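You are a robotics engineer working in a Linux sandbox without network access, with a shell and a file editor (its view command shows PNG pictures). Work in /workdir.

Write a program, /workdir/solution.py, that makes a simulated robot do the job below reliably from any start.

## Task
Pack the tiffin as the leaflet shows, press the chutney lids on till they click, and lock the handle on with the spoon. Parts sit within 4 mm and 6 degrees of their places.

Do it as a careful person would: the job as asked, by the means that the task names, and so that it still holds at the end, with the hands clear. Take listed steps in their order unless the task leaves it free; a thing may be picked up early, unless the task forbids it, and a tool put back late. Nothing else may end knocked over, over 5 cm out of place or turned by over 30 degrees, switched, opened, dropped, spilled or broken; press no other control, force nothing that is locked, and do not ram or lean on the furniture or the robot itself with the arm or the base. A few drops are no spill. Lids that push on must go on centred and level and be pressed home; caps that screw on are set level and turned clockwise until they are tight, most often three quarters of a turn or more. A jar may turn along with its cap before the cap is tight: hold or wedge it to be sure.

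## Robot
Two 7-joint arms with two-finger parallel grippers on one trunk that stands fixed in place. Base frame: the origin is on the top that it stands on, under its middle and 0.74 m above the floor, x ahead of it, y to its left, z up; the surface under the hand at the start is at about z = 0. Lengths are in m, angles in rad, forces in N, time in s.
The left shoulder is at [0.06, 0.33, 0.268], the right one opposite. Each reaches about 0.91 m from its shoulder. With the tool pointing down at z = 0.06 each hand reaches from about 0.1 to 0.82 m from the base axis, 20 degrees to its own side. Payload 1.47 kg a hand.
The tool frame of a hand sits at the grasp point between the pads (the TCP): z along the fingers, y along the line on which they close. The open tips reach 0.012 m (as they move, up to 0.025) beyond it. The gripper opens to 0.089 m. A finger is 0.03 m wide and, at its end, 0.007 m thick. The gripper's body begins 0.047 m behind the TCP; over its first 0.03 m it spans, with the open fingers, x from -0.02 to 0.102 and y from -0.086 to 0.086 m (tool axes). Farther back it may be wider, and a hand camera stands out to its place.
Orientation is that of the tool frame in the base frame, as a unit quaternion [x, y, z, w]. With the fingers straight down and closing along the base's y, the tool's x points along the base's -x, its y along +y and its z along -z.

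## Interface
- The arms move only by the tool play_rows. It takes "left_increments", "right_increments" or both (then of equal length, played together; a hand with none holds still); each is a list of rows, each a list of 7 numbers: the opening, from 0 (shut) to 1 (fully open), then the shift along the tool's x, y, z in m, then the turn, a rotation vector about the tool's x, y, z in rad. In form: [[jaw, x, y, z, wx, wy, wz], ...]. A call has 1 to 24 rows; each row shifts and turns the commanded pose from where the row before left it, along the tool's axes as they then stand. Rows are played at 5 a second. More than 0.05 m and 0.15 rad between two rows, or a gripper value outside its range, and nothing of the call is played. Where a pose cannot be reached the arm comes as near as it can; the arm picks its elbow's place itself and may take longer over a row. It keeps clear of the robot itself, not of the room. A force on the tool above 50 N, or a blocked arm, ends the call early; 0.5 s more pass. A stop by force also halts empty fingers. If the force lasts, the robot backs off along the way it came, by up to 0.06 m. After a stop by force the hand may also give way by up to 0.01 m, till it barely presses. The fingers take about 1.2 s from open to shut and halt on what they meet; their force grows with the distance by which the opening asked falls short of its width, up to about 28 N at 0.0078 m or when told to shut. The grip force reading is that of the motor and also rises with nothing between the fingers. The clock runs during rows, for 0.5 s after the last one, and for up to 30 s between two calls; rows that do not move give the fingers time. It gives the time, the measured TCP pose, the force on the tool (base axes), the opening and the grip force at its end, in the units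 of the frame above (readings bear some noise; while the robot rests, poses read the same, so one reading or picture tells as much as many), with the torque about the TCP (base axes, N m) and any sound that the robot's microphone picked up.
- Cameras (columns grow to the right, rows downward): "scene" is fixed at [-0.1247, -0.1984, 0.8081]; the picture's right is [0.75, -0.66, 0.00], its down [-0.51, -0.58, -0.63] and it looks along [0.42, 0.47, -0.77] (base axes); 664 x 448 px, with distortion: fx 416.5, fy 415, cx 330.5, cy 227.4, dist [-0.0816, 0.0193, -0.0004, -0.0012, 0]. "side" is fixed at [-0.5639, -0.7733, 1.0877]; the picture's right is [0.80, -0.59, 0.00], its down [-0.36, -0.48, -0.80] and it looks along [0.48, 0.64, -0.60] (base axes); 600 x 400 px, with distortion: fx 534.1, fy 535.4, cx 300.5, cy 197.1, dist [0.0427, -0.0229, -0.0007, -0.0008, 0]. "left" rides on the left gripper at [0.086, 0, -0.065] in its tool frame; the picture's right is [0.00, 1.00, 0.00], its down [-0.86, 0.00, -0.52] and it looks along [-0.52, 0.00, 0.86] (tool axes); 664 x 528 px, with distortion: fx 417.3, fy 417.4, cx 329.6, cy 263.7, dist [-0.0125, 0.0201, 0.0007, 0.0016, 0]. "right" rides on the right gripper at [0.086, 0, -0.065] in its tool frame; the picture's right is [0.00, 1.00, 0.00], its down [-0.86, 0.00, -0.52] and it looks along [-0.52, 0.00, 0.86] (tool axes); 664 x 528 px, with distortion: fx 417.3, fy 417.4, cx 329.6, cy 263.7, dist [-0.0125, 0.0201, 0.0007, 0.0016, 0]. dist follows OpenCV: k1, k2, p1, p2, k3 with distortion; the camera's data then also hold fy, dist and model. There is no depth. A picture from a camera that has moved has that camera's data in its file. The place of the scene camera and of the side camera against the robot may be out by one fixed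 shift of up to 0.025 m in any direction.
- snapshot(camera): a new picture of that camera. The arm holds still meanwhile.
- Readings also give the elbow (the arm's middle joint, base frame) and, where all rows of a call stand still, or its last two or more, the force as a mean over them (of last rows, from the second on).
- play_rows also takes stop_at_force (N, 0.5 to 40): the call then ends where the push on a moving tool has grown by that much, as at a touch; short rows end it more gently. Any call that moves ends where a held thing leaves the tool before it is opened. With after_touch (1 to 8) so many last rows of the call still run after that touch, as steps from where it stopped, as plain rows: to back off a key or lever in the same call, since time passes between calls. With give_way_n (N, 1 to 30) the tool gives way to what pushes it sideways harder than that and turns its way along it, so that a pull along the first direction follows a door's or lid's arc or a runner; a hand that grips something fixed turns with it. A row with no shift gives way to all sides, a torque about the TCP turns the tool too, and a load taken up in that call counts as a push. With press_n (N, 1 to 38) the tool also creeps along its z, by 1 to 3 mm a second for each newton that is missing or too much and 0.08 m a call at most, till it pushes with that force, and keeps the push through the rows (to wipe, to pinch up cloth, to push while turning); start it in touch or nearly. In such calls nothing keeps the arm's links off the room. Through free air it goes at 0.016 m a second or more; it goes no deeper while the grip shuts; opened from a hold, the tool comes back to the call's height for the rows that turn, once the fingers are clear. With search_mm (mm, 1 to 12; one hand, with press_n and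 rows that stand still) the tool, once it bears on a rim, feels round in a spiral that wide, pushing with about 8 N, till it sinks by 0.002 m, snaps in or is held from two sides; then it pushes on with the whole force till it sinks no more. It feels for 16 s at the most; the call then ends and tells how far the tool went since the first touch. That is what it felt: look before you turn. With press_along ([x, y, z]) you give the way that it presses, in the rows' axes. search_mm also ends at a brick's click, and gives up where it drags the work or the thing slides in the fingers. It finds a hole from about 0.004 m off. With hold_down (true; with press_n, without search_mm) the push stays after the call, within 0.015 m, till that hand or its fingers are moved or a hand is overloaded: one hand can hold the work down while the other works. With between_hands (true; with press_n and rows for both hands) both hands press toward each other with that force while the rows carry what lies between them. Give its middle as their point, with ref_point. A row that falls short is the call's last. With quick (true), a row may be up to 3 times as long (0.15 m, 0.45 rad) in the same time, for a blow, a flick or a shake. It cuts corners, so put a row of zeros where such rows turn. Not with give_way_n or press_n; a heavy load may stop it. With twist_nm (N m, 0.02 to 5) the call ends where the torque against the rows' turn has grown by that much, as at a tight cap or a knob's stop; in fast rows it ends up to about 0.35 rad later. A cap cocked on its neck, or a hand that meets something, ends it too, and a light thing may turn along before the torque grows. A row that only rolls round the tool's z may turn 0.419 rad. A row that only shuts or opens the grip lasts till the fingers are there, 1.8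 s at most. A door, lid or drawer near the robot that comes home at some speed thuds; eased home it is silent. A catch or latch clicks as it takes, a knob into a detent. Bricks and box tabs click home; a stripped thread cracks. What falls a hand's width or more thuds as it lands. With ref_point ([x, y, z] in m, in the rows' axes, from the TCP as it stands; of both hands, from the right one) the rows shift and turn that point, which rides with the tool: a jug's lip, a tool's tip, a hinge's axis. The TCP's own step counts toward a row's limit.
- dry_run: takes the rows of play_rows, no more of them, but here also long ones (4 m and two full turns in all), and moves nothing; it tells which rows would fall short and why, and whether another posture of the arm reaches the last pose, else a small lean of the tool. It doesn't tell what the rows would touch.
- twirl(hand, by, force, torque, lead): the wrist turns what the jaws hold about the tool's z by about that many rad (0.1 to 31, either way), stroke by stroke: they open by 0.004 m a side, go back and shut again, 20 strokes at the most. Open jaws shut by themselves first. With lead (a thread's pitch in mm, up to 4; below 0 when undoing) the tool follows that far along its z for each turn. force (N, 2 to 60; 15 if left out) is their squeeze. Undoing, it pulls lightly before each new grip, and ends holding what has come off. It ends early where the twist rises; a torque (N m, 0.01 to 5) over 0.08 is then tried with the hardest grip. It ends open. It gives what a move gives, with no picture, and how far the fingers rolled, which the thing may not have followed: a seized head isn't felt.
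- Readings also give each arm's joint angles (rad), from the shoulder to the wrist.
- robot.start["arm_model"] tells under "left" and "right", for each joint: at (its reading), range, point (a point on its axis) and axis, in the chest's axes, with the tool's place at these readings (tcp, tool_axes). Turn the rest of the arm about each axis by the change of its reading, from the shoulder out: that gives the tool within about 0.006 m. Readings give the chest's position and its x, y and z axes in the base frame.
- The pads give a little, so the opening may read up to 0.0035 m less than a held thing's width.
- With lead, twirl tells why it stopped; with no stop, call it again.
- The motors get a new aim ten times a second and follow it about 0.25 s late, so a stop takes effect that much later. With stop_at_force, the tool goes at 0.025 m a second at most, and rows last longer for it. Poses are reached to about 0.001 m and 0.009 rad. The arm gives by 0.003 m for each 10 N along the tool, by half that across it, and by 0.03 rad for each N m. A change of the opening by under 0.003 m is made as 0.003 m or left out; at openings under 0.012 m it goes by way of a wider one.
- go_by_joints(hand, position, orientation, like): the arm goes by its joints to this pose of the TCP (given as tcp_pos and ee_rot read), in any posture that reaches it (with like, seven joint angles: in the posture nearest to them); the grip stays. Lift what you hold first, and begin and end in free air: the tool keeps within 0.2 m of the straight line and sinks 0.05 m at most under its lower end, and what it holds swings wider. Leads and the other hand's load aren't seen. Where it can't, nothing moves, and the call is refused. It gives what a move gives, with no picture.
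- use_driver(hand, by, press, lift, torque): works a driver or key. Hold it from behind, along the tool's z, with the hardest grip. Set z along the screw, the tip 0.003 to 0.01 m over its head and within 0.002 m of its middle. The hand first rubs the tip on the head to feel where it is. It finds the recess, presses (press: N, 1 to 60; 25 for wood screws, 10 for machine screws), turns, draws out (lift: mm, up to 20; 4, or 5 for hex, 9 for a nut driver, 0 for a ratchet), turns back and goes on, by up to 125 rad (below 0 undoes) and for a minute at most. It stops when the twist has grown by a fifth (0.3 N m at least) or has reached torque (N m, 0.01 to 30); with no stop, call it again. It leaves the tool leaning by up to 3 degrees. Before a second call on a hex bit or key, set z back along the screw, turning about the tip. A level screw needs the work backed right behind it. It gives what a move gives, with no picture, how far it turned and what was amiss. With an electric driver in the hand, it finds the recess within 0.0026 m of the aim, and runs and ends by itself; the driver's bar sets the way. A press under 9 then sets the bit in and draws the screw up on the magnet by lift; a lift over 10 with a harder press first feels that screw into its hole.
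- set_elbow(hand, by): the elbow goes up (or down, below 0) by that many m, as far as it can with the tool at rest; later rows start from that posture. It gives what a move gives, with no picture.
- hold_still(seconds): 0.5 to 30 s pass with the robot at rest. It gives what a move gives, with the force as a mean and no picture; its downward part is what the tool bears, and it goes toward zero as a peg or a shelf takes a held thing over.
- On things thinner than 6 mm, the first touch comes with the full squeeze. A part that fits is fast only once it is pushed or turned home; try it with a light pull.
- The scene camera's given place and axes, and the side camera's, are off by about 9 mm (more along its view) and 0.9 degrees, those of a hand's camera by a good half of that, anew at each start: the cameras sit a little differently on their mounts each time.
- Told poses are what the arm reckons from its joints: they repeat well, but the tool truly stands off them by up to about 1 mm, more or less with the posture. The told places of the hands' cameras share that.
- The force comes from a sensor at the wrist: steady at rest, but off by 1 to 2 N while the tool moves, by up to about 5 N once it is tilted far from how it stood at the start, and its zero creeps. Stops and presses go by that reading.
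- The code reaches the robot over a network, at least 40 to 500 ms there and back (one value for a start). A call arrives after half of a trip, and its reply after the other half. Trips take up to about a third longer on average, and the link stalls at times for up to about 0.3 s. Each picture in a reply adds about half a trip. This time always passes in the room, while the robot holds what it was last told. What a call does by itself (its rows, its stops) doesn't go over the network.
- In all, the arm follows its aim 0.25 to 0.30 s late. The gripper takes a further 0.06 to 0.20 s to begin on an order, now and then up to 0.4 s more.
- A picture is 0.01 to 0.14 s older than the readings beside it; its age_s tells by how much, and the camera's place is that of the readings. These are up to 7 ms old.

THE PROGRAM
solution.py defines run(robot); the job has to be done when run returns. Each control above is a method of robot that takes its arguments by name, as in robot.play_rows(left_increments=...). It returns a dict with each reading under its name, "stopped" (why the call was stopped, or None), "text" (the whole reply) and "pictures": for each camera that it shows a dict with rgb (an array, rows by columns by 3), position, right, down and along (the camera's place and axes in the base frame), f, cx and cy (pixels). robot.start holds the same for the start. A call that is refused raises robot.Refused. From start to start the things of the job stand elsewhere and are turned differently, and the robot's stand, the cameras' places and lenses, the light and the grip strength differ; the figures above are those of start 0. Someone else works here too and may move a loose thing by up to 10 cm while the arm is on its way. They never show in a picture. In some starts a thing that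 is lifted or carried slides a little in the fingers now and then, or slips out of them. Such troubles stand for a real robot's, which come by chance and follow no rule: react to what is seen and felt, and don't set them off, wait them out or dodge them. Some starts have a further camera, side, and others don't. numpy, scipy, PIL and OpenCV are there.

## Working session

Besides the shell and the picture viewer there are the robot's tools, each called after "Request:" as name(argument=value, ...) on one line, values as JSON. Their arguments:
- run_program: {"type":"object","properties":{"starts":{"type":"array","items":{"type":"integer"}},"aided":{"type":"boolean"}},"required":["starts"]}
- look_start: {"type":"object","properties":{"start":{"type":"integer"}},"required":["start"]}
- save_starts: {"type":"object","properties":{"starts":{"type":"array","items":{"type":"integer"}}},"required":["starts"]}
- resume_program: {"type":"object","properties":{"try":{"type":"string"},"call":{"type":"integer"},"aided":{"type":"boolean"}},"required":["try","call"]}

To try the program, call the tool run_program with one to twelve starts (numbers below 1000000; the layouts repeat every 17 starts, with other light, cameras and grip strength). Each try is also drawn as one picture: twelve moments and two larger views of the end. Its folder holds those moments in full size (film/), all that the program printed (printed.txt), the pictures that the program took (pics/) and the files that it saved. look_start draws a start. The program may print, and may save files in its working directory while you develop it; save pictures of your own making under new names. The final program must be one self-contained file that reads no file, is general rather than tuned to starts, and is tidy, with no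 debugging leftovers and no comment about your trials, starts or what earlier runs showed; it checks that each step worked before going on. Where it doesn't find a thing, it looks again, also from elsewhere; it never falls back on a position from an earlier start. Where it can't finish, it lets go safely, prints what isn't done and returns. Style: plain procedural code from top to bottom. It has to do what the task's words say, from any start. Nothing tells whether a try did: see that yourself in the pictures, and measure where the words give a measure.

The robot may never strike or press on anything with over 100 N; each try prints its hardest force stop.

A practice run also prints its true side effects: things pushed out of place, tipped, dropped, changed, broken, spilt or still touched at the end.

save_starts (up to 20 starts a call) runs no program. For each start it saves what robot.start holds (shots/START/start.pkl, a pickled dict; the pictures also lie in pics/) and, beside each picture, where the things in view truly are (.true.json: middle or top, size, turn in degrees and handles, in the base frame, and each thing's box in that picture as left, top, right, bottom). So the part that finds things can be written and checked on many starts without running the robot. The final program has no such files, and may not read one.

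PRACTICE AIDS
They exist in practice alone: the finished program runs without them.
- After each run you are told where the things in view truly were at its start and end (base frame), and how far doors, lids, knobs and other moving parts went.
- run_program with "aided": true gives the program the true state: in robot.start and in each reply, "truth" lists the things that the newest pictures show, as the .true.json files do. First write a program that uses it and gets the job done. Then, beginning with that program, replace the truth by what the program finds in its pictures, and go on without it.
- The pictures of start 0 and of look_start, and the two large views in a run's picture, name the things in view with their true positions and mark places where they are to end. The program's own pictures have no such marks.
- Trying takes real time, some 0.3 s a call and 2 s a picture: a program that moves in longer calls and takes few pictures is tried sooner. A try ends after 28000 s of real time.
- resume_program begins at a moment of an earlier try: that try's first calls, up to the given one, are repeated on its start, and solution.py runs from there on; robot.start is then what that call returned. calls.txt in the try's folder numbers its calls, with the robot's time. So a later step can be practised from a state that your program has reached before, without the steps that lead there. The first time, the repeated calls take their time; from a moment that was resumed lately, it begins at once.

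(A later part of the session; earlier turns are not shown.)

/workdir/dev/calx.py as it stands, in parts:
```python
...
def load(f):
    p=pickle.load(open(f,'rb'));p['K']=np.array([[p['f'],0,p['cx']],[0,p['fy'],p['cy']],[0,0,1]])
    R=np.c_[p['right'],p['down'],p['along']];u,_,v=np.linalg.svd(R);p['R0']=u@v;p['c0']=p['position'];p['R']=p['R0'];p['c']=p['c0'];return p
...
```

```bash
cd /workdir; cat dev/calx.py dev/gridf.py dev/mont.py; cat t11.py; cat solution.py | tail -80
```

```text
import pickle,cv2,numpy as np,sys,glob,itertools,time
from scipy.spatial.transform import Rotation as Rot
from scipy.optimize import least_squares
np.set_printoptions(precision=4,suppress=True,linewidth=170)
def load(f):
    p=pickle.load(open(f,'rb'));p['K']=np.array([[p['f'],0,p['cx']],[0,p['fy'],p['cy']],[0,0,1]])
    R=np.c_[p['right'],p['down'],p['along']];u,_,v=np.linalg.svd(R);p['R0']=u@v;p['c0']=p['position'];p['R']=p['R0'];p['c']=p['c0'];return p
def apply(p,x):
    p['R']=p['R0']@Rot.from_rotvec(x[3:6]).as_matrix();p['c']=p['c0']+p['R0']@x[:3];return p
def norm(p,uv): return np.c_[cv2.undistortPoints(np.array(uv,float).reshape(-1,1,2),p['K'],p['dist']).reshape(-1,2),np.ones(len(uv))]
def proj(p,X):
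    X=(np.array(X,float).reshape(-1,3)-p['c'])@p['R'];return cv2.projectPoints(X,np.zeros(3),np.zeros(3),p['K'],p['dist'])[0].reshape(-1,2)
def feats(p):
    g=cv2.cvtColor(p['rgb'],cv2.COLOR_RGB2GRAY);m=np.full(g.shape,255,np.uint8);m[320:,:220]=0;m[320:,445:]=0
    k,d=cv2.SIFT_create(1500,contrastThreshold=0.02,enable_precise_upscale=True).detectAndCompute(g,m)
    p['n']=norm(p,[a.pt for a in k]);p['d']=np.sqrt(d/d.sum(1,keepdims=True));p['sz']=np.array([a.size for a in k])
def epi(a,b,na,nb):
    u=na@a['R'].T;v=nb@b['R'].T;t=b['c']-a['c']
    ga=np.cross(v,t)@a['R'];gb=np.cross(t,u)@b['R']
    return 417*(np.cross(u,v)@t)/np.sqrt((ga[:,:2]**2).sum(1)+(gb[:,:2]**2).sum(1))
def calib(P,intr=False,noise=True,verbose=True):
    for p in P:
        if 'd' not in p:feats(p)
        apply(p,np.zeros(6))
    M=[]
    for i,j in itertools.combinations(range(len(P)),2):
        a,b=P[i],P[j]
        m=cv2.BFMatcher().knnMatch(a['d'],b['d'],k=2);m=np.array([(x.queryIdx,x.trainIdx) for x,y in m if x.distance<0.75*y.distance])
        if len(m)<8:continue
        m=m[abs(epi(a,b,a['n'][m[:,0]],b['n'][m[:,1]]))<20]
        if len(m)>8:M.append((i,j,a['n'][m[:,0]],b['n'][m[:,1]],1/np.maximum(1,a['sz'][m[:,0]]/4)))
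    n=len(P)
    def res(x):
        for k,p in enumerate(P):
            apply(p,x)
            if noise:
                e=x[9+6*k:15+6*k];p['c']=p['c']+e[:3];p['R']=Rot.from_rotvec(e[3:]).as_matrix()@p['R']
        f=lambda q:q*[1+x[6],1+x[6],1]+[x[7],x[8],0]
        r=np.concatenate([epi(P[i],P[j],f(a),f(b))*w for i,j,a,b,w in M])
        r=np.sign(r)*np.sqrt(np.log1p((r/sc)**2))
        return np.r_[r,x[6:9]/(0.02 if intr else 1e-5),(x[9:].reshape(-1,6)/([0.0002]*3+[0.0005]*3)).ravel()]
    x=np.zeros(9+6*n*noise)
    for sc in (5,1.5,0.4):
        s=least_squares(res,x,x_scale=0.001,max_nfev=15);x=s.x
    r=s.fun
    sd=np.sqrt(np.diag(np.linalg.inv(s.jac.T@s.jac)))
    if verbose:print(len(r),'med',np.median(abs(r))*0.4,'x',x[:9]*1000,'\n  sd',sd[:9]*1000)
    if noise and verbose:print('  pose sd',x[9:].reshape(-1,6).std(0)*1000)
    res(x)
    return x
if __name__=='__main__':
  for pre in('cal','rcal'):
    P=[load(f) for f in sorted(glob.glob(f'runs/005_start12/{pre}?.pkl'))]
    for intr,noise in((0,0),(1,0),(0,1),(1,1)):
        t=time.time();calib(P,intr,noise);print(time.time()-t)
    for p in P[:4]:
        t,R=p['tcp'];print(R.T@(p['c0']-t),Rot.from_matrix(R.T@p['R0']).as_rotvec())
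def grid(p,o,ex,ey,xr,yr,s=0.00025,g=0.01,gam=0.6):
    xs=np.arange(xr[0],xr[1],s);ys=np.arange(yr[0],yr[1],s)
    gx,gy=np.meshgrid(xs,ys)
    uv=proj(p,o+gx[...,None]*ex+gy[...,None]*ey).reshape(*gx.shape,2).astype('f4')
    im=cv2.remap(p['rgb'][:,:,::-1],uv,None,cv2.INTER_CUBIC);im=((im/255.)**gam*255).astype('u1');ov=im.copy()
    for v in np.arange(np.ceil(xr[0]/g),xr[1]/g)*g:
        u=int(round((v-xr[0])/s));cv2.line(ov,(u,0),(u,9999),(0,0,255),1)
    for v in np.arange(np.ceil(yr[0]/g),yr[1]/g)*g:
        u=int(round((v-yr[0])/s));cv2.line(ov,(0,u),(9999,u),(0,0,255),1)
    im=cv2.addWeighted(im,0.7,ov,0.3,0)
    for v in np.arange(np.ceil(xr[0]/g),xr[1]/g)*g:cv2.putText(im,f'{v*1000:.0f}',(int((v-xr[0])/s)-10,12),0,0.4,(255,0,0),1)
    for v in np.arange(np.ceil(yr[0]/g),yr[1]/g)*g:cv2.putText(im,f'{v*1000:.0f}',(0,int((v-yr[0])/s)+4),0,0.4,(255,0,0),1)
    return im
import pickle,cv2,numpy as np,sys,os
d=sys.argv[1];N=[n for n in sys.argv[2:] if os.path.exists(f'{d}/{n}.pkl')]
def L(n):
    im=pickle.load(open(f'{d}/{n}.pkl','rb'))['rgb'][::-1,::-1,::-1].copy();cv2.putText(im,n,(5,520),0,0.7,(255,0,255),2);return im
I=[L(n) for n in N]
while len(I)%3:I.append(I[0]*0)
cv2.imwrite('/workdir/pics/b.png',np.vstack([np.hstack(I[i:i+3]) for i in range(0,len(I),3)]))
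import sys;sys.path.insert(0,'dev')
from calx import *
exec(open('dev/gridf.py').read())
X=np.array([3.7,-2.95,4.05,-7.7,0.3,6.0])/1000;XR=np.array([-0.2262,-3.5262,-3.9749,6.2993,1.7722,4.1339])/1000
L=lambda n:apply(load(f'runs/005_start12/{n}.pkl'),XR if n[:2] in('sp','li') else X)
def fr(x,y,a):
    a=np.radians(a);return np.array([x,y,0]),np.array([np.cos(a),np.sin(a),0]),np.array([-np.sin(a),np.cos(a),0])
Z=np.array([0,0,1.])
if __name__=='__main__':
  o,ex,ey=fr(.287,.542,-75)
  a=grid(L('tin0'),o+0.05*Z,ex,ey,(-0.074,0.074),(-0.064,0.064),0.00015,0.005,1)
  b=grid(L('tin1'),o+0.001*ey,ex,-Z,(-0.074,0.074),(-0.058,0.006),0.00015,0.005,1)
  o,ex,ey=fr(.492,.499,89)
  c=grid(L('tin4'),o-0.068*ex,ey,-Z,(-0.037,0.037),(-0.058,0.006),0.00015,0.005,1)
  d=grid(L('tin4'),o-0.06*ex,ey,-Z,(-0.037,0.037),(-0.058,0.006),0.00015,0.005,1)
  r=np.vstack([b,np.hstack([c,d])[:,:b.shape[1]]])
  cv2.imwrite('pics/a.png',np.hstack([a,r[:len(a)]]))
  o,ex,ey=fr(.304,.165,-91)
  a=grid(L('car4'),o-0.064*ex,ey,-Z,(-0.015,0.015),(-0.185,-0.15),0.00005,0.002,1)
  b=grid(L('car0'),o+0.179*Z,ey,ex,(-0.015,0.015),(-0.07,0.07),0.0002,0.005,1)
  b2=grid(L('car6'),o+0.009*ey,ex,-Z,(-0.07,-0.055),(-0.185,-0.15),0.00005,0.002,1)
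  o,ex,ey=fr(.464,.109,0)
  c=grid(L('han0'),o+0.0025*Z,ex,ey,(-0.085,0.085),(-0.045,0.045),0.0002,0.005,1)
  d=grid(L('han1'),o+0.043*Z,ey,ex,(-0.085,0.085),(-0.025,0.025),0.0002,0.005,1)
  cv2.imwrite('pics/b.png',np.hstack([a[:700],b[:700],b2[:700],np.vstack([c,d])[:700]]))
def sgo(h,p,R,q3=0.):
    p=np.array(p,float);q=ik(h,p,R,q3);q0=np.array(S['r'][h+'_joint angles'])
    if clear(h,q)<0.005 or abs(q[6])>2.95 or q[3]>3.1: print('unsafe',h,p,q,clear(h,q));return False
    if pathclear(h,q0,q)<0.003:
        p0,R0=pose(h)
        for dz in (0.1,0.2,0.3):
            a=ik(h,p0+[0,0,dz],R0);b=ik(h,p+[0,0,dz],R)
            if min(pathclear(h,q0,a),pathclear(h,a,b),pathclear(h,b,q))>0.003:
                go(h,p0+[0,0,dz],R0);go(h,p+[0,0,dz],R);break
        else: print('nopath',h,p);return False
    return go(h,p,R,q3)
def sview(h,t,dist,yaw=0,pitch=0,name=None,q3=0.):
    R=down(yaw,pitch)
    if sgo(h,np.array(t)-R@(CAM+np.array([-0.36,0,0.933])*dist),R,q3): snap(h,name)
    else: print('  missed',name)
def setup(robot):
    S['r']=robot.start
    def keep(f):
        def g(**k):
            r=f(**k);S['r']={**S['r'],**r};return S['r']
        return g
    class W: pass
    w=W();w.Refused=robot.Refused;w.snapshot=robot.snapshot
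    for n in('go_by_joints','play_rows','hold_still'):setattr(w,n,keep(getattr(robot,n)))
    S['robot']=w;return w
def snap(h,name):
    S['robot'].hold_still(seconds=0.5)
    r=S['robot'].snapshot(camera=h)
    p=r['pictures'][h];p['tcp']=pose(h) if h in('left','right') else None;p['truth']=r.get('truth');p['state']={k:v for k,v in S['r'].items() if k not in('pictures','truth')}
    pickle.dump(p,open(name+'.pkl','wb'))
    return r
def rel(h,p):
    t,R=pose(h);Rc=np.c_[p['right'],p['down'],p['along']]
    return (np.r_[R.T@(p['position']-t),Rot.from_matrix(R.T@Rc).as_rotvec()]*1000).round(1)
def jaw(h,w):
    S[h+'jaw']=w/0.0888
    S['robot'].play_rows(**{h+'_increments':[[w/0.0888,0,0,0,0,0,0]]});r=S['robot'].hold_still(seconds=0.5)
    return w,r[h+'_grip_width'],r[h+'_grasp_force'],r[h+'_ft_force']
def tr(h,n,name):
    r=snap(h,name);print('  ',[(o['centre'],o['size'],o['yaw'],o['tilt'],o['foot_top_z']) for o in r['truth'] if n in o['name']],S['r'][h+'_ft_force'],S['r'][h+'_torque'],S['r'][h+'_grip_width'])
def over(h,p,R,w):
    go(h,pose(h)[0]*[1,1,0]+[0,0,0.26],pose(h)[1]);go(h,[p[0],p[1],0.26],R);jaw(h,w);move(h,np.array(p)+[0,0,0.04],R);move(h,p,R,step=0.005,stop_at_force=6)
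def up(h,d=0.05):move(h,pose(h)[0]+[0,0,d],step=0.01)
def run(robot):
    robot=setup(robot)
    h='right'
    def T(n):
        return [(o['centre'],o['yaw'],o['tilt'],{k:v for k,v in o.items() if k not in('centre','yaw','tilt','box','name','foot_top_z')}) for o in S['r']['truth'] if n in o['name']]
    def L(): robot.hold_still(seconds=2);print('  ',S['r']['time_s'],[(a[0],a[2]) for a in T('laddu')])
    sgo('left',[0.4,0.4,0.35],down(-60))
    L();robot.hold_still(seconds=30);L()
    over(h,[0.279,-0.121,0.034],down(135),0.05);L()
    for w in (0.034,0.031,0.028):print('laddu',jaw(h,w))
    up(h);L();snap(h,'laddu');up(h,-0.05);jaw(h,0.05);L();L();L();up(h);L();robot.hold_still(seconds=30);L()
    over(h,[0.323,-0.006,0.033],down(172),0.045)
    for w in (0.030,0.027,0.024):print('roll',jaw(h,w))
    up(h);print(T('roll'));snap(h,'roll');up(h,-0.05);jaw(h,0.045);L()
    over(h,[0.316,-0.066,0.033],down(177),0.045)
    for w in (0.028,0.025,0.022,0.019,0.016,0.0):print('roll',jaw(h,w))
    up(h);print(T('roll'));snap(h,'roll2');up(h,-0.05);jaw(h,0.045);up(h);snap(h,'roll3');print(T('roll'))
    c=T('laddu')[3][0]
    over(h,[c[0],c[1],0.034],down(135),0.05);L()
    for w in (0.032,0.029,0.026,0.023,0.020,0.0):print('laddu',jaw(h,w))
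    up(h);L();snap(h,'laddu2');up(h,-0.05);jaw(h,0.05);up(h);snap(h,'laddu3');print(T('laddu'))
    c=T('lid')[0][0]
    over(h,[c[0],c[1],0.0265],down(0),0.06);print(T('lid'))
    for w in (0.047,0.044,0.041,0.038):print('lid',jaw(h,w))
    up(h);snap(h,'lid')
    c=T('tomato')[0][0]
    move(h,[c[0],c[1],0.1],down(0));c=T('tomato')[0][0];move(h,[c[0],c[1],0.1],down(0));go(h,[c[0],c[1],0.062],down(0));snap(h,'lid2')
    for i in range(20):
        r=robot.play_rows(right_increments=[[S['rightjaw'],0,0,0.0012,0,0,0]]);print(r['right_tcp_pos'],r['right_ft_force'],r['right_grip_width'],T('lid')[0][0],[l for l in r['text'].split('\n') if not l.startswith(('left_','right_','chest','time'))])
        if r['right_ft_force'][2]>28:break
    up(h,0.003);jaw(h,0.06);up(h);snap(h,'lid3');print(T('lid'),T('tomato'))
    sgo('left',[0.4,0.45,0.35],down(-60))
    sgo(h,[0.4,-0.3,0.3],down(0));h='left'
    c=T('mint')[0][0]
    over(h,[c[0],c[1],0.036],down(-90),0.055)
    for w in (0.042,0.039,0.036,0.033):print('pot',jaw(h,w))
    up(h);snap(h,'pot');up(h,-0.05);jaw(h,0.055);up(h)
```

View /workdir/start0/pics/000_scene.png

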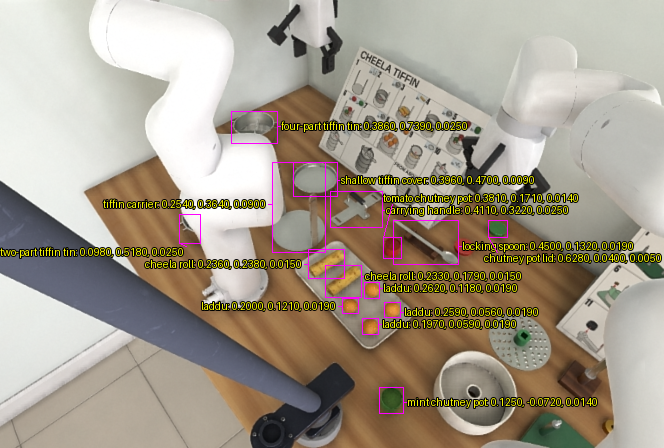

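```bash
cd /workdir; ls runs/002_start0 runs/005_start12 runs/006_start12 runs/007_start12 runs/008_start12 | tr '\n' ' '; echo; ls shots/0 shots/0/pics; python3 - <<'E'
import pickle,json,glob
s=pickle.load(open('shots/0/start.pkl','rb'))
print(s.keys()); print({k:(v if k!='rgb' else v.shape) for k,v in s['pictures']['left'].items()})
print(open('shots/0/pics/000_scene.true.json').read()[:1500])
E
python3 dev/mont.py runs/005_start12 cal0 cal1 tin0 tin4 car0 han0
```

```text
runs/002_start0: all.pkl calls.txt film film.png l00.pkl l01.pkl l02.pkl l10.pkl l11.pkl l12.pkl l20.pkl l21.pkl l22.pkl pics printed.txt solution.py  runs/005_start12: cal0.pkl cal1.pkl cal2.pkl cal3.pkl cal4.pkl cal5.pkl cal6.pkl cal7.pkl cal8.pkl cal9.pkl calls.txt car0.pkl car1.pkl car2.pkl car3.pkl car4.pkl car5.pkl car6.pkl cov0.pkl cov1.pkl film film.png g0.pkl g0_0.5.pkl g0_0.5.pose g0_0.pkl g0_0.pose g0_1.pkl g0_1.pose g1_0.5.pkl g1_0.5.pose g1_0.pkl g1_0.pose g1_1.pkl g1_1.pose g2_0.5.pkl g2_0.5.pose g2_0.pkl g2_0.pose g2_1.pkl g2_1.pose han0.pkl han1.pkl han2.pkl jaw0.5.pkl jaw0.pkl jaw1.pkl lid0.pkl pics printed.txt rcal0.pkl rcal1.pkl rcal2.pkl rcal3.pkl rcal4.pkl rcal5.pkl rcal6.pkl rcal7.pkl rcal8.pkl rcal9.pkl solution.py sp0.pkl sp1.pkl sp2.pkl tin0.pkl tin1.pkl tin3.pkl tin4.pkl tin5.pkl  runs/006_start12: cal0.pkl cal1.pkl cal2.pkl cal3.pkl cal4.pkl cal5.pkl cal6.pkl cal7.pkl cal8.pkl cal9.pkl calls.txt film film.png jaw0.2.pkl jaw0.4.pkl jaw0.6.pkl jaw0.8.pkl jaw0.pkl jaw1.pkl pics printed.txt s2.pkl s3.pkl s5.pkl s8.pkl solution.py still.pkl  runs/007_start12: calls.txt cov0.pkl cov1.pkl cov2.pkl film film.png han0.pkl han1.pkl laddu.pkl pics pot.pkl printed.txt roll.pkl solution.py spoon0.pkl spoon1.pkl spoon2.pkl tin0.pkl tin1.pkl tin2.pkl  runs/008_start12: calls.txt film film.png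 laddu.pkl laddu2.pkl laddu3.pkl lid.pkl lid2.pkl lid3.pkl pics pot.pkl printed.txt roll.pkl roll2.pkl roll3.pkl solution.py 
shots/0:
pics
start.pkl

shots/0/pics:
000_left.json
000_left.png
000_left.true.json
000_right.json
000_right.png
000_right.true.json
000_scene.json
000_scene.png
000_scene.true.json
000_side.json
000_side.png
000_side.true.json
dict_keys(['stopped', 'text', 'time_s', 'left_tcp_pos', 'left_ee_rot', 'left_ft_force', 'left_torque', 'left_grip_width', 'left_grasp_force', 'left_joint angles', 'left_elbow', 'right_tcp_pos', 'right_ee_rot', 'right_ft_force', 'right_torque', 'right_grip_width', 'right_grasp_force', 'right_joint angles', 'right_elbow', 'chest position', 'chest axes', 'pictures', 'arm_model'])
{'position': array([0.3459, 0.5074, 0.3964]), 'right': array([-7.e-04,  1.e+00,  1.e-04]), 'down': array([8.547e-01, 5.000e-04, 5.190e-01]), 'along': array([ 5.190e-01,  5.000e-04, -8.547e-01]), 'f': 417.3, 'cx': 329.6, 'cy': 263.7, 'fy': 417.4, 'dist': array([-0.0125,  0.0201,  0.0007,  0.0016,  0.    ]), 'model': 'radial', 'age_s': 0.045, 'rgb': (528, 664, 3)}
{"time_s": 0.0, "things": [{"name": "tiffin carrier", "centre": [0.254, 0.364, 0.09], "size": [0.13, 0.13, 0.179], "yaw": -90.0, "tilt": 0, "foot_top_z": [0.0, 0.179], "box": [272, 162, 325, 252]}, {"name": "two-part tiffin tin", "centre": [0.098, 0.518, 0.025], "size": [0.136, 0.12, 0.05], "yaw": 175.0, "tilt": 0, "foot_top_z": [0.0, 0.05], "box": [179, 214, 200, 243]}, {"name": "two-part tiffin tin", "centre": [0.176, 0.673, 0.025], "size": [0.136, 0.12, 0.05], "yaw": -169.0, "tilt": 0, "foot_top_z": [0.0, 0.05]}, {"name": "four-part tiffin tin", "centre": [0.386, 0.739, 0.025], "size": [0.136, 0.12, 0.05], "yaw": 137.0, "tilt": 0, "foot_top_z": [0.0, 0.05], "box": [231, 111, 277, 143]}, {"name":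 "shallow tiffin cover", "centre": [0.396, 0.47, 0.009], "size": [0.136, 0.12, 0.018], "yaw": -89.0, "tilt": 0, "foot_top_z": [0.0, 0.018], "box": [293, 162, 337, 196]}, {"name": "carrying handle", "centre": [0.411, 0.322, 0.025], "size": [0.152, 0.082, 0.049], "yaw": -2.0, "tilt": 0, "foot_top_z": [0.0, 0.049], "box": [330, 191, 382, 227]}, {"name": "locking spoon", "centre": [0.45, 0.132, 0.019], "size": [0.188, 0.028, 0.006], "yaw": -87.0, "tilt": 0, "foot_top_z": [0.016, 0.023], "box": [393, 220, 458, 264]}, {"name": "cheela roll", "centre": [0.236, 0.238, 0.015], "size": [0.084, 0.028, 0.022], "yaw": -4.0, "tilt": 0, "foot_top_z": [0.004, 0.026], "box": [308, 249, 344, 278]}, {"name": "cheela roll", "centre": [0.233, 0.179, 0.015], "size": [0.084, 0.028, 0.022], "yaw": 1.0, "ti
```

View /workdir/pics/b.png

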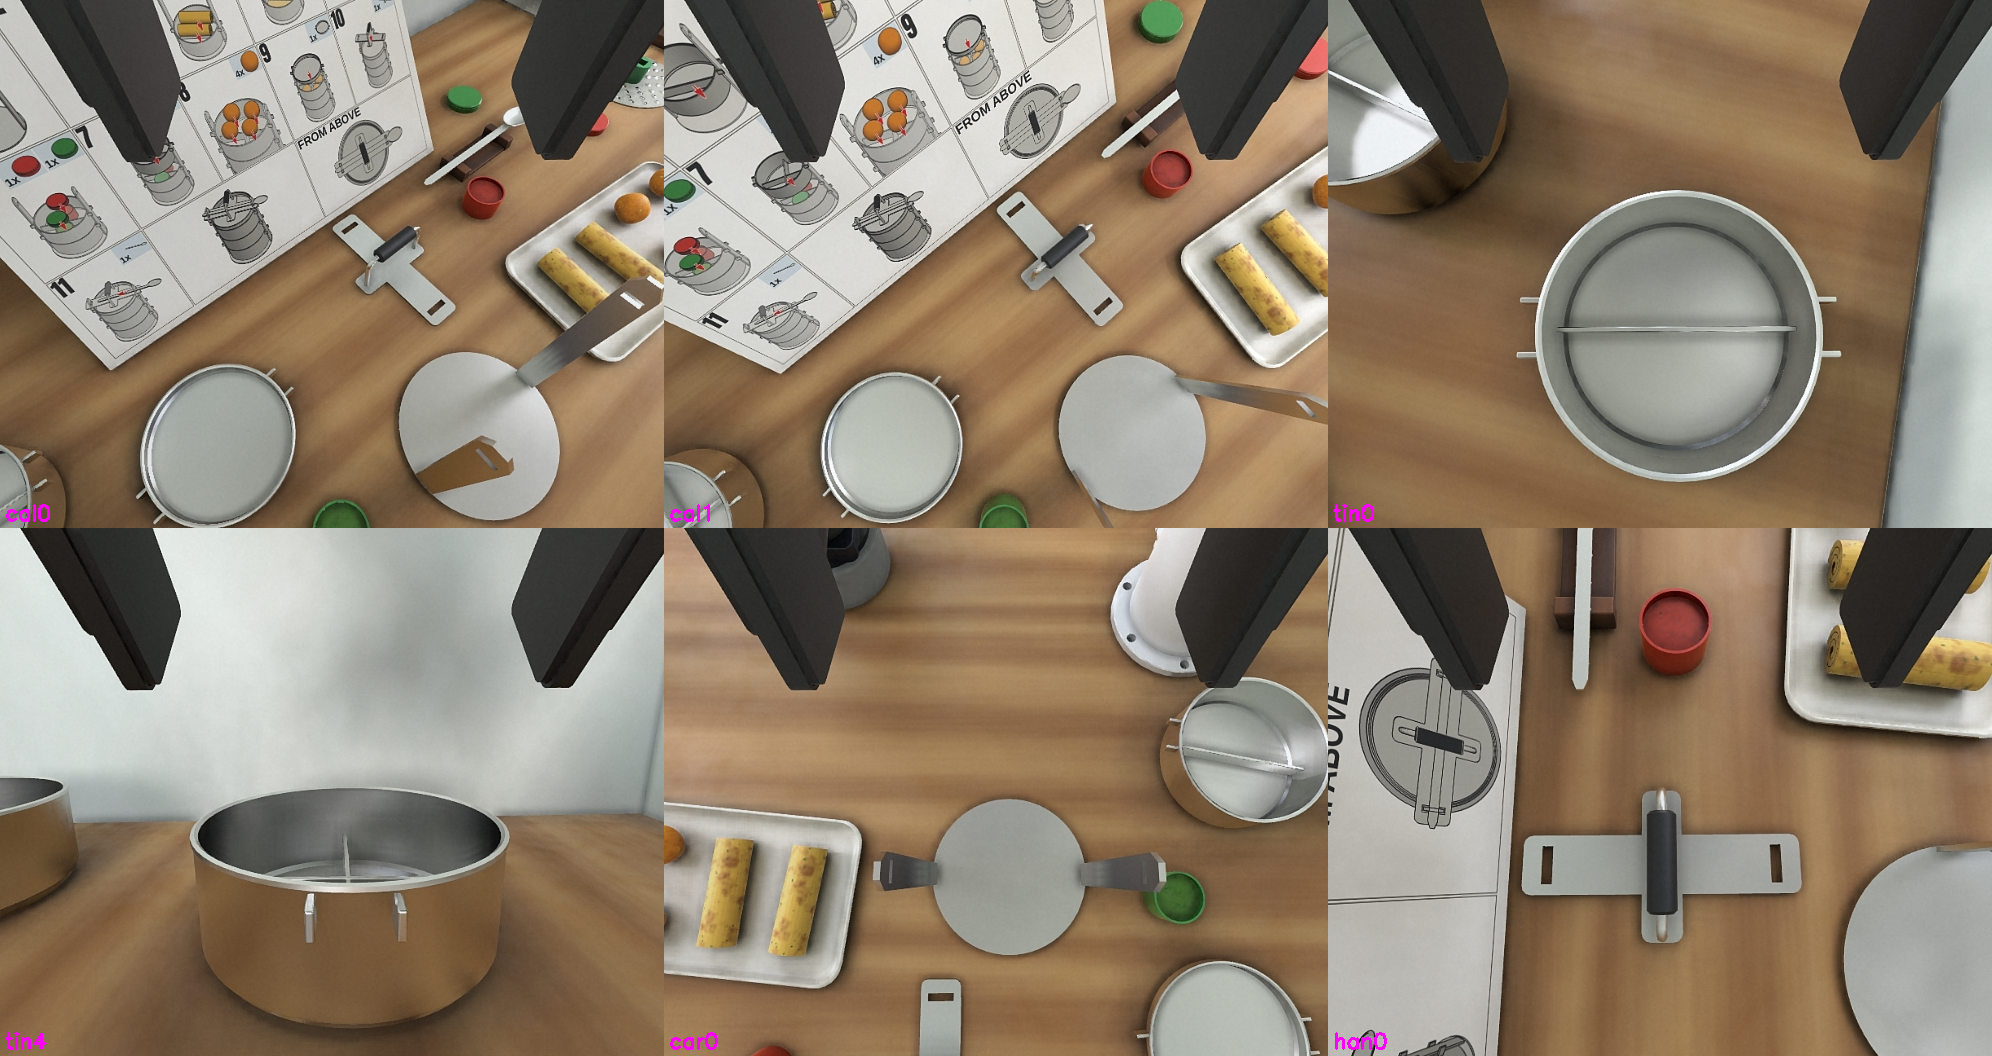

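```bash
cd /workdir; python3 - <<'E'
import json,glob,pickle
for k in range(17):
    T={}
    for f in glob.glob(f'shots/{k}/pics/*.true.json'):
        for o in json.load(open(f))['things']: T[(o['name'],tuple(o['centre']))]=o
    s=pickle.load(open(f'shots/{k}/start.pkl','rb'))
    print(k,s['left_tcp_pos'].round(2),s['right_tcp_pos'].round(2),list(s['pictures']))
    print('   ',' '.join(f"{n[:3] if 'tiffin c' not in n[:8] else 'CAR'}({c[0]*100:.0f},{c[1]*100:.0f},{o['yaw']:.0f})" for (n,c),o in T.items()))
E
python3 dev/mont.py runs/007_start12 tin0 tin1 cov0 han0 spoon0 spoon1; cp pics/b.png pics/c.png;  python3 dev/mont.py runs/008_start12 laddu lid lid2 lid3 pot roll
```

```text
Traceback (most recent call last):
  File "<stdin>", line 7, in <module>
AttributeError: 'list' object has no attribute 'round'. Did you mean: 'count'?
```

View /workdir/pics/c.png

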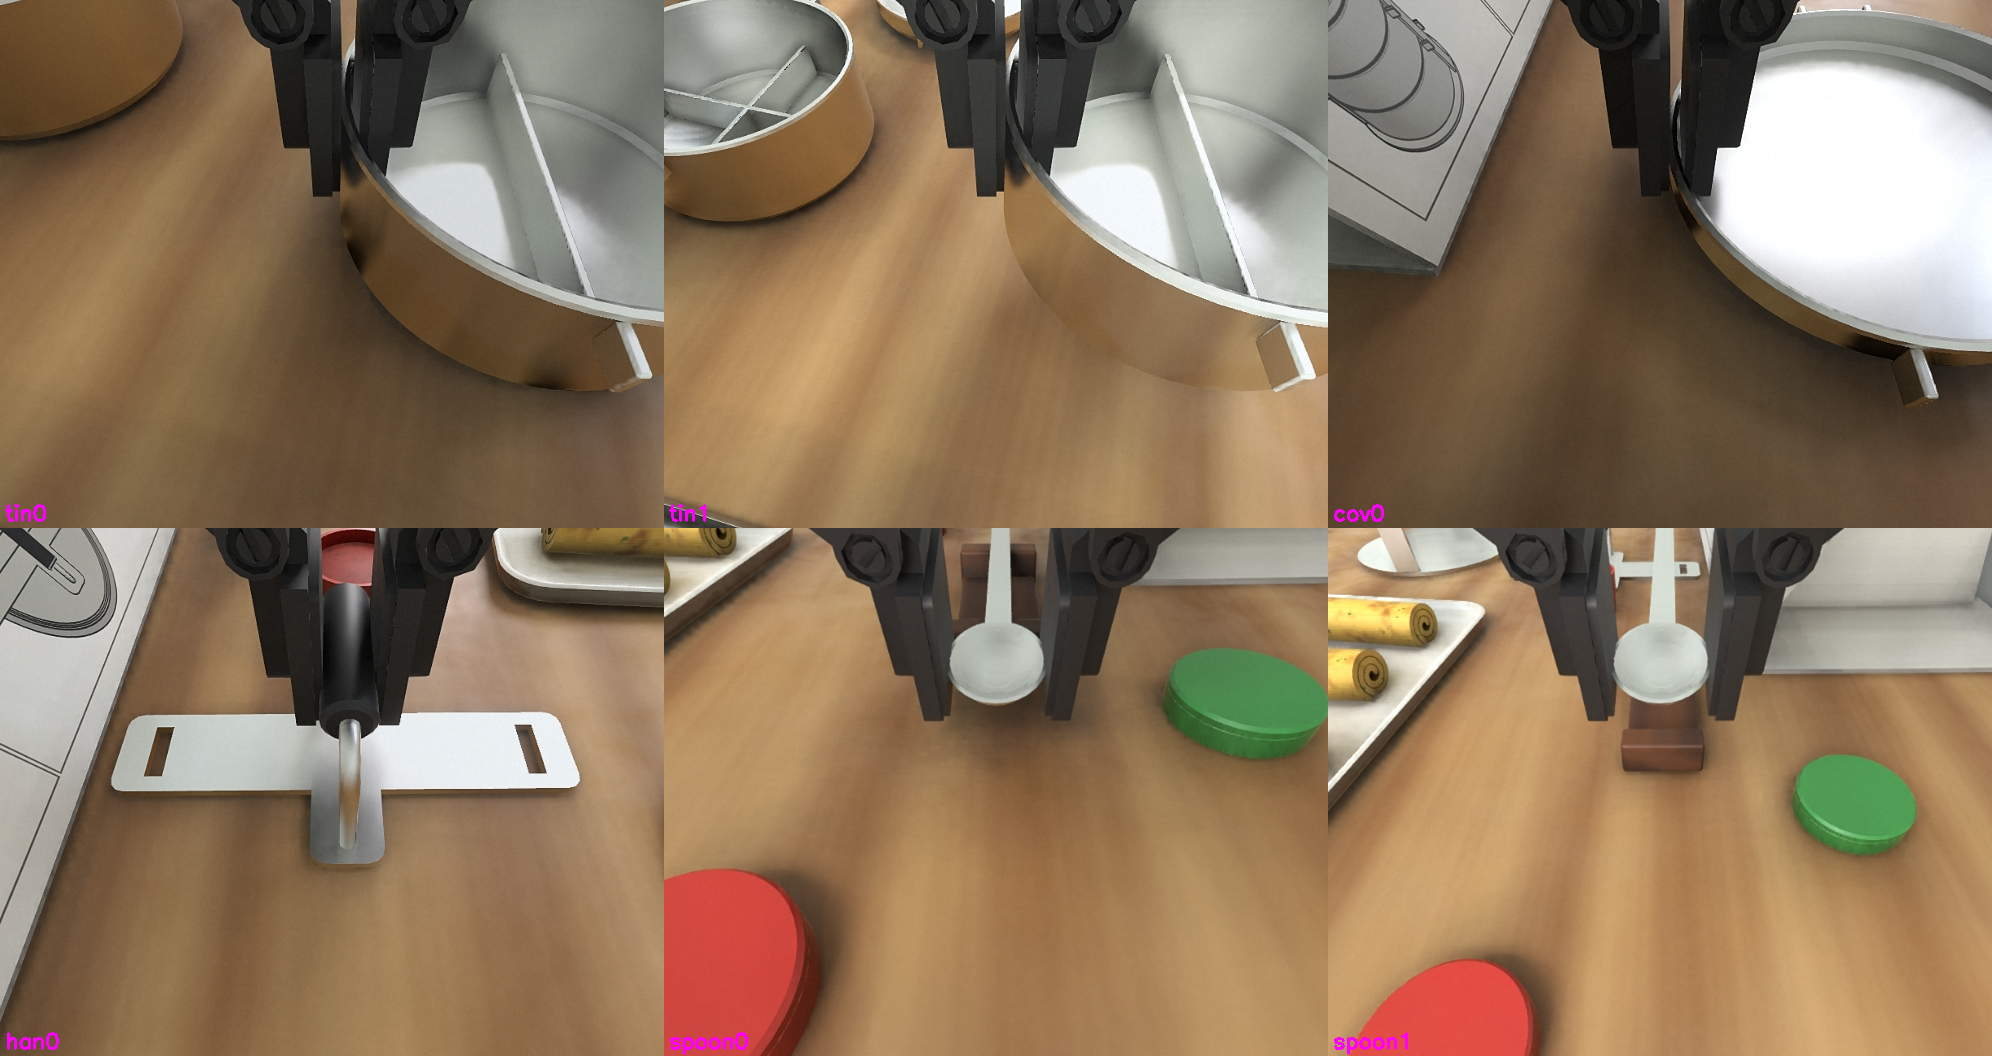

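View /workdir/pics/b.png

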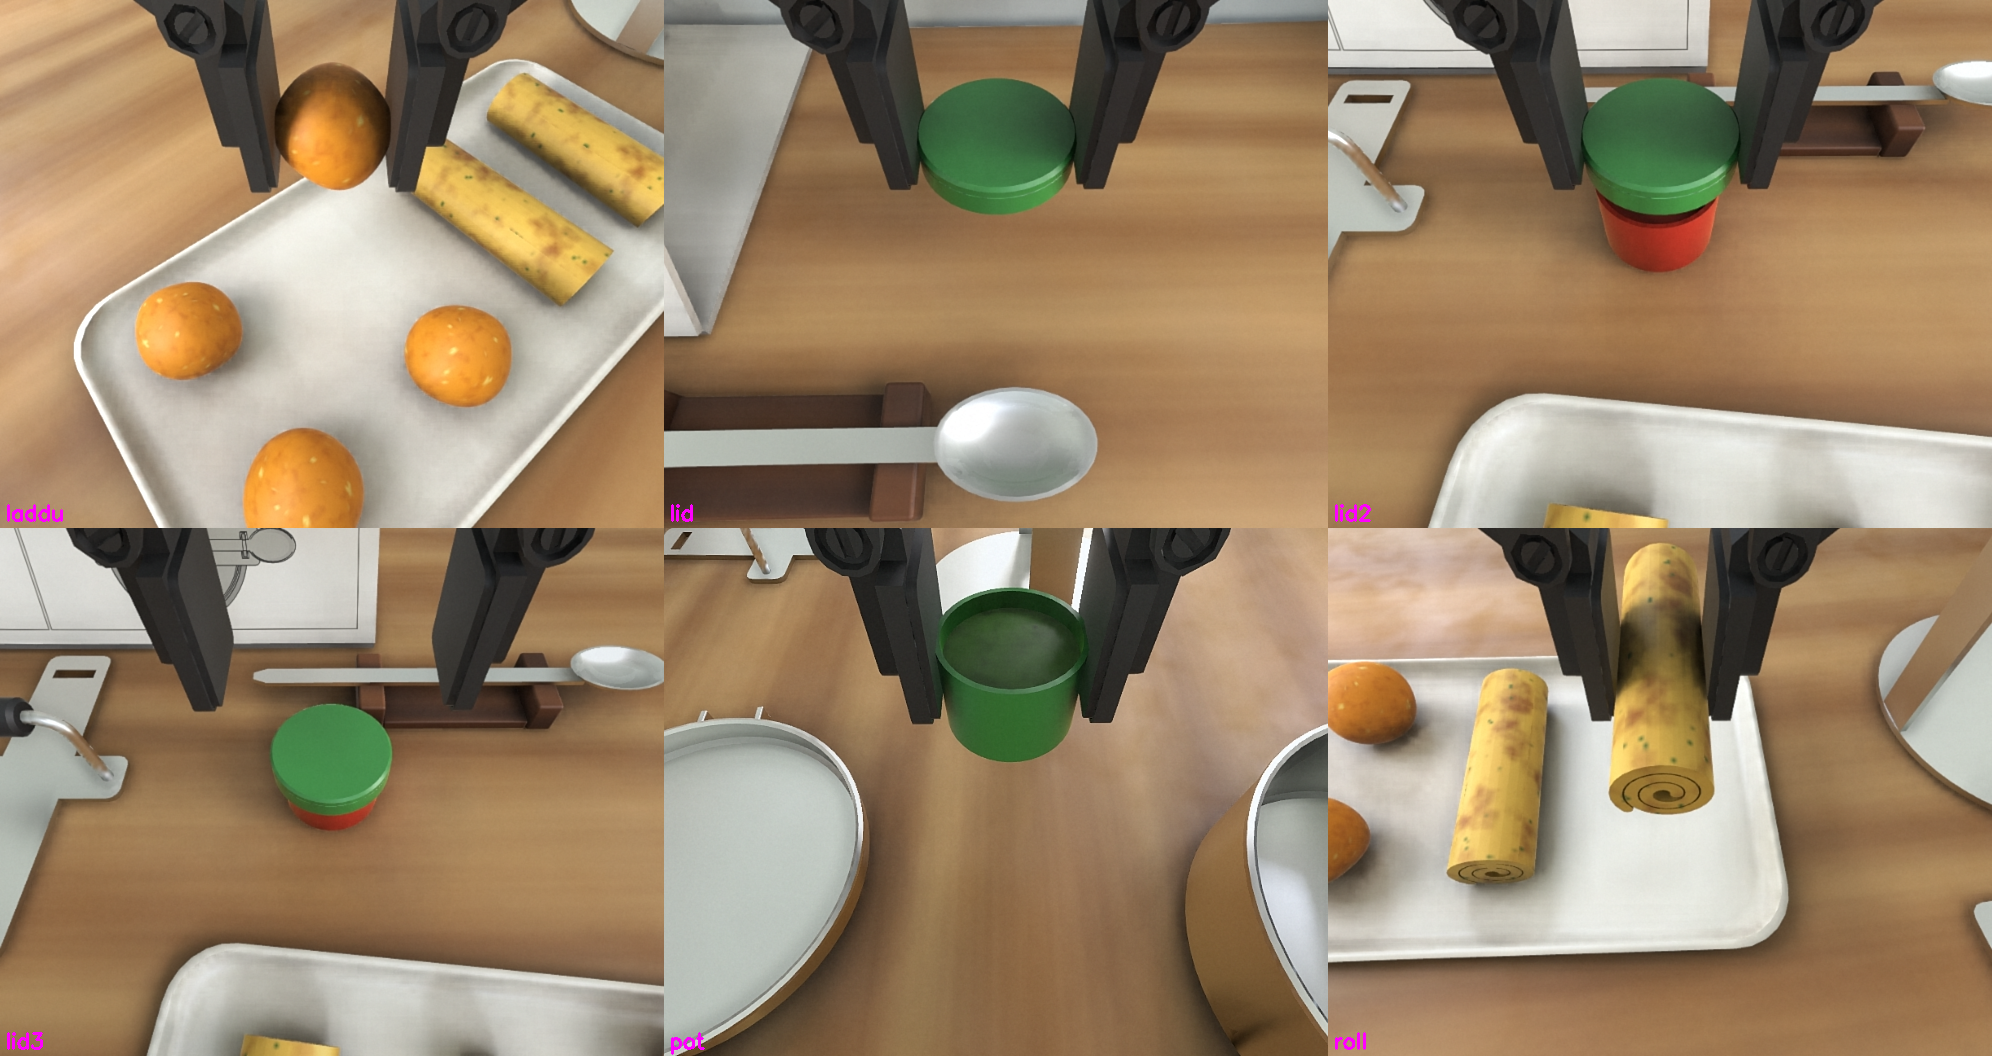

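```bash
cd /workdir; python3 - <<'E'
import json,glob,pickle,numpy as np
for k in range(17):
    T={}
    for f in glob.glob(f'shots/{k}/pics/*.true.json'):
        for o in json.load(open(f))['things']: T[(o['name'],tuple(o['centre']))]=o
    s=pickle.load(open(f'shots/{k}/start.pkl','rb'))
    print(k,np.round(s['left_tcp_pos'],2),np.round(s['right_tcp_pos'],2),len(s['pictures']))
    print('   ',' '.join(f"{n[:3] if 'tiffin c' not in n[:8] else 'CAR'}({c[0]*100:.0f},{c[1]*100:.0f},{o['yaw']:.0f})" for (n,c),o in sorted(T.items())))
E
ls pics; cat t4.py | head -50
```

```text
0 [0.43 0.51 0.33] [0.46 0.03 0.26] 4
    car(41,32,-2) che(23,18,1) che(24,24,-4) chu(63,4,91) fou(39,74,137) lad(20,6,158) lad(20,12,88) lad(26,6,-62) lad(26,12,-132) loc(45,13,-87) min(12,-7,-137) sha(40,47,-89) CAR(25,36,-90) tom(38,17,24) two(10,52,175) two(18,67,-169)
1 [0.37 0.4  0.36] [ 0.46 -0.    0.34] 4
    car(44,24,4) che(22,10,-18) che(24,16,-23) chu(36,-5,-92) fou(46,61,-98) lad(14,-0,139) lad(16,5,69) lad(20,-3,-81) lad(22,3,-151) loc(43,0,-89) min(56,4,-1) sha(44,40,-108) CAR(25,31,-83) tom(50,-6,173) two(20,48,16) two(24,68,-130)
2 [0.37 0.28 0.35] [ 0.37 -0.12  0.35] 4
    car(46,16,0) che(28,-0,3) che(28,6,-2) chu(62,-16,76) fou(46,56,17) lad(25,-12,160) lad(25,-6,90) lad(32,-12,-60) lad(32,-6,-130) loc(45,-11,-83) min(8,16,-172) sha(45,30,-70) CAR(26,21,25) tom(58,-7,130) two(21,40,80) two(22,60,169)
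3 [0.32 0.03 0.36] [ 0.36 -0.29  0.35] 4
    car(46,-3,2) che(32,-17,-1) che(32,-23,4) chu(58,-24,-152) fou(50,36,-94) lad(29,-35,161) lad(29,-29,91) lad(36,-35,-59) lad(36,-29,-129) loc(49,-24,-89) min(44,-15,88) sha(44,17,-79) CAR(30,0,-87) tom(8,-20,-88) two(22,37,118) two(23,18,71)
4 [0.43 0.16 0.3 ] [ 0.35 -0.17  0.32] 4
    car(32,13,-5) che(22,-6,12) che(23,-12,17) chu(41,1,103) fou(37,44,7) lad(21,-18,104) lad(23,-24,174) lad(28,-17,-116) lad(29,-23,-46) loc(46,-13,-90) min(38,-10,86) sha(41,27,-95) CAR(13,9,10) tom(56,-27,1) two(14,48,-116) two(25,27,-104)
5 [0.37 0.12 0.35] [ 0.36 -0.16  0.33] 4
    car(45,12,-2) che(20,-11,1) che(20,-5,-4) chu(60,-16,96) fou(47,46,1) lad(16,-23,158) lad(16,-17,88) lad(22,-23,-62) lad(22,-17,-132) loc(50,-14,-93) min(34,-27,82) sha(46,27,-99) CAR(27,11,-83) tom(54,-30,7) two(16,48,-7) two(21,29,-76)
6 [0.55 0.04 0.27] [ 0.36 -0.29  0.31] 4
    car(46,-4,0) che(30,-19,3) che(30,-13,-2) chu(60,-35,105) fou(45,30,-87) lad(27,-31,160) lad(27,-25,90) lad(33,-31,-60) lad(33,-25,-130) loc(49,-27,-96) min(16,0,48) sha(45,10,-84) CAR(30,3,-90) tom(42,-21,34) two(22,40,75) two(30,19,-83)
7 [0.46 0.02 0.35] [ 0.43 -0.45  0.34] 4
    car(46,-2,4) che(24,-23,-1) che(25,-17,-6) chu(36,-30,82) fou(50,36,-87) lad(21,-35,156) lad(21,-29,86) lad(27,-36,-64) lad(27,-29,-134) loc(51,-21,-87) min(38,-21,87) sha(43,17,-82) CAR(29,-0,-94) tom(45,-14,-43) two(22,17,-107) two(31,39,28)
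8 [0.37 0.12 0.33] [ 0.42 -0.2   0.26] 4
    car(45,7,2) che(30,-9,3) che(30,-3,-2) chu(56,-24,-139) fou(51,46,4) lad(27,-21,160) lad(27,-15,90) lad(33,-21,-60) lad(33,-15,-130) loc(43,-18,-75) min(46,-2,101) sha(43,22,-95) CAR(28,10,179) tom(11,-11,87) two(22,27,24) two(32,48,31)
9 [0.38 0.08 0.36] [ 0.39 -0.24  0.31] 4
    car(43,6,14) che(28,-6,0) che(28,-12,5) chu(56,-24,-52) fou(45,38,-106) lad(25,-18,92) lad(25,-24,162) lad(31,-18,-128) lad(32,-24,-58) loc(50,-14,-96) min(40,-10,84) sha(46,20,-90) CAR(22,8,-176) tom(42,-24,131) two(17,46,-175) two(22,27,-180)
10 [0.4  0.44 0.34] [0.38 0.08 0.33] 4
    car(41,30,-3) che(24,21,-1) che(24,15,4) chu(38,6,-158) fou(42,70,-58) lad(21,9,91) lad(21,3,161) lad(27,9,-129) lad(27,3,-59) loc(45,14,-88) min(38,16,164) sha(40,44,-83) CAR(24,35,-9) tom(12,2,-2) two(11,52,-92) two(12,73,76)
11 [0.38 0.11 0.33] [ 0.44 -0.26  0.26] 4
    car(46,-1,5) che(29,-9,0) che(29,-15,5) chu(9,-16,-58) fou(46,37,-82) lad(26,-21,92) lad(26,-27,162) lad(32,-21,-128) lad(33,-27,-58) loc(46,-22,-112) min(25,-35,-76) sha(44,17,-94) CAR(29,7,-93) tom(62,-22,-40) two(21,45,105) two(22,26,-78)
12 [0.4  0.23 0.29] [ 0.36 -0.15  0.33] 4
    car(46,11,0) che(32,-7,-3) che(32,-1,-8) chu(58,-15,-102) fou(49,50,89) lad(27,-18,154) lad(28,-12,84) lad(33,-19,-66) lad(34,-13,-136) loc(51,-8,-90) min(32,30,-83) sha(43,33,-85) CAR(30,16,-91) tom(46,-2,4) two(21,36,78) two(29,54,-75)
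13 [0.43 0.18 0.26] [ 0.38 -0.09  0.3 ] 4
    car(41,11,0) che(25,-4,3) che(25,2,-2) chu(39,-24,69) fou(42,47,-2) lad(22,-16,160) lad(22,-10,90) lad(28,-16,-60) lad(28,-10,-130) loc(40,-8,-102) min(58,-10,123) sha(41,29,-98) CAR(24,17,-171) tom(14,-3,-73) two(17,52,-96) two(23,34,-99)
14 [0.53 0.02 0.29] [ 0.4  -0.33  0.27] 4
    car(46,-4,0) che(28,-14,2) che(29,-19,7) chu(58,-35,-109) fou(44,29,-93) lad(26,-26,94) lad(26,-32,164) lad(32,-25,-126) lad(32,-31,-56) loc(50,-21,-83) min(29,-0,115) sha(46,9,-94) CAR(17,1,-94) tom(42,-19,112) two(26,42,47) two(28,21,-123)
15 [0.42 0.44 0.26] [0.46 0.01 0.3 ] 4
    car(46,26,-2) che(20,14,0) che(21,8,5) chu(55,-0,-5) fou(50,62,-104) lad(18,2,92) lad(18,-4,162) lad(24,2,-128) lad(24,-4,-58) loc(50,8,-84) min(35,3,36) sha(46,40,-88) CAR(24,30,115) tom(63,6,-64) two(17,48,-78) two(18,68,37)
16 [0.39 0.07 0.3 ] [ 0.35 -0.3   0.35] 4
    car(46,-4,0) che(31,-20,1) che(31,-14,-4) chu(43,-17,-143) fou(50,34,-180) lad(27,-32,158) lad(27,-26,88) lad(33,-32,-62) lad(34,-26,-132) loc(51,-22,-88) min(61,-28,-16) sha(46,9,-88) CAR(16,1,-75) tom(16,-19,86) two(31,19,-88) two(33,35,-2)
a.png
b.png
c.png
leaf.png
m0.png
m12.png
m6.png
import json,pickle,cv2,numpy as np,glob
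ims=[]
for s in range(17):
    st=pickle.load(open(f'shots/{s}/start.pkl','rb'))
    for h in('left','right'):
        p=st['pictures'][h]
        if h=='left':print(s,p['f'],p['fy'],p['cx'],p['cy'],p['dist'],p['position']-st[h+'_tcp_pos'],p['along'])
        im=cv2.resize(p['rgb'][:,:,::-1],(332,264),interpolation=cv2.INTER_AREA)
        cv2.putText(im,f'{s}{h[0]}',(5,20),0,0.7,(255,0,255),2);ims.append(im)
ims+=[ims[0]*0]*2
cv2.imwrite('pics/a.png',np.vstack([np.hstack(ims[i:i+6]) for i in range(0,36,6)]))
```

Request:
save_starts(starts=[17,18,19,20,21,22,23,24,25,26,27,28,29,30,31,32,33,34,35,36])

```text
shots/17: start.pkl, pics/000_scene.true.json, pics/000_right.true.json, pics/000_left.true.json, pics/000_side.true.json
shots/18: start.pkl, pics/000_scene.true.json, pics/000_right.true.json, pics/000_left.true.json, pics/000_side.true.json
shots/19: start.pkl, pics/000_scene.true.json, pics/000_right.true.json, pics/000_left.true.json, pics/000_side.true.json
shots/20: start.pkl, pics/000_scene.true.json, pics/000_right.true.json, pics/000_left.true.json, pics/000_side.true.json
shots/21: start.pkl, pics/000_scene.true.json, pics/000_right.true.json, pics/000_left.true.json, pics/000_side.true.json
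shots/22: start.pkl, pics/000_scene.true.json, pics/000_right.true.json, pics/000_left.true.json, pics/000_side.true.json
shots/23: start.pkl, pics/000_scene.true.json, pics/000_right.true.json, pics/000_left.true.json, pics/000_side.true.json
shots/24: start.pkl, pics/000_scene.true.json, pics/000_right.true.json, pics/000_left.true.json, pics/000_side.true.json
shots/25: start.pkl, pics/000_scene.true.json, pics/000_right.true.json, pics/000_left.true.json, pics/000_side.true.json
shots/26: start.pkl, pics/000_scene.true.json, pics/000_right.true.json, pics/000_left.true.json, pics/000_side.true.json
shots/27: start.pkl, pics/000_scene.true.json, pics/000_right.true.json, pics/000_left.true.json, pics/000_side.true.json
shots/28: start.pkl, pics/000_scene.true.json, pics/000_right.true.json, pics/000_left.true.json, pics/000_side.true.json
shots/29: start.pkl, pics/000_scene.true.json, pics/000_right.true.json, pics/000_left.true.json, pics/000_side.true.json
shots/30: start.pkl, pics/000_scene.true.json, pics/000_right.true.json, pics/000_left.true.json, pics/000_side.true.json
shots/31: start.pkl, pics/000_scene.true.json, pics/000_right.true.json, pics/000_left.true.json, pics/000_side.true.json
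shots/32: start.pkl, pics/000_scene.true.json, pics/000_right.true.json, pics/000_left.true.json, pics/000_side.true.json
shots/33: start.pkl, pics/000_scene.true.json, pics/000_right.true.json, pics/000_left.true.json, pics/000_side.true.json
shots/34: start.pkl, pics/000_scene.true.json, pics/000_right.true.json, pics/000_left.true.json, pics/000_side.true.json
shots/35: start.pkl, pics/000_scene.true.json, pics/000_right.true.json, pics/000_left.true.json, pics/000_side.true.json
shots/36: start.pkl, pics/000_scene.true.json, pics/000_right.true.json, pics/000_left.true.json, pics/000_side.true.json
```

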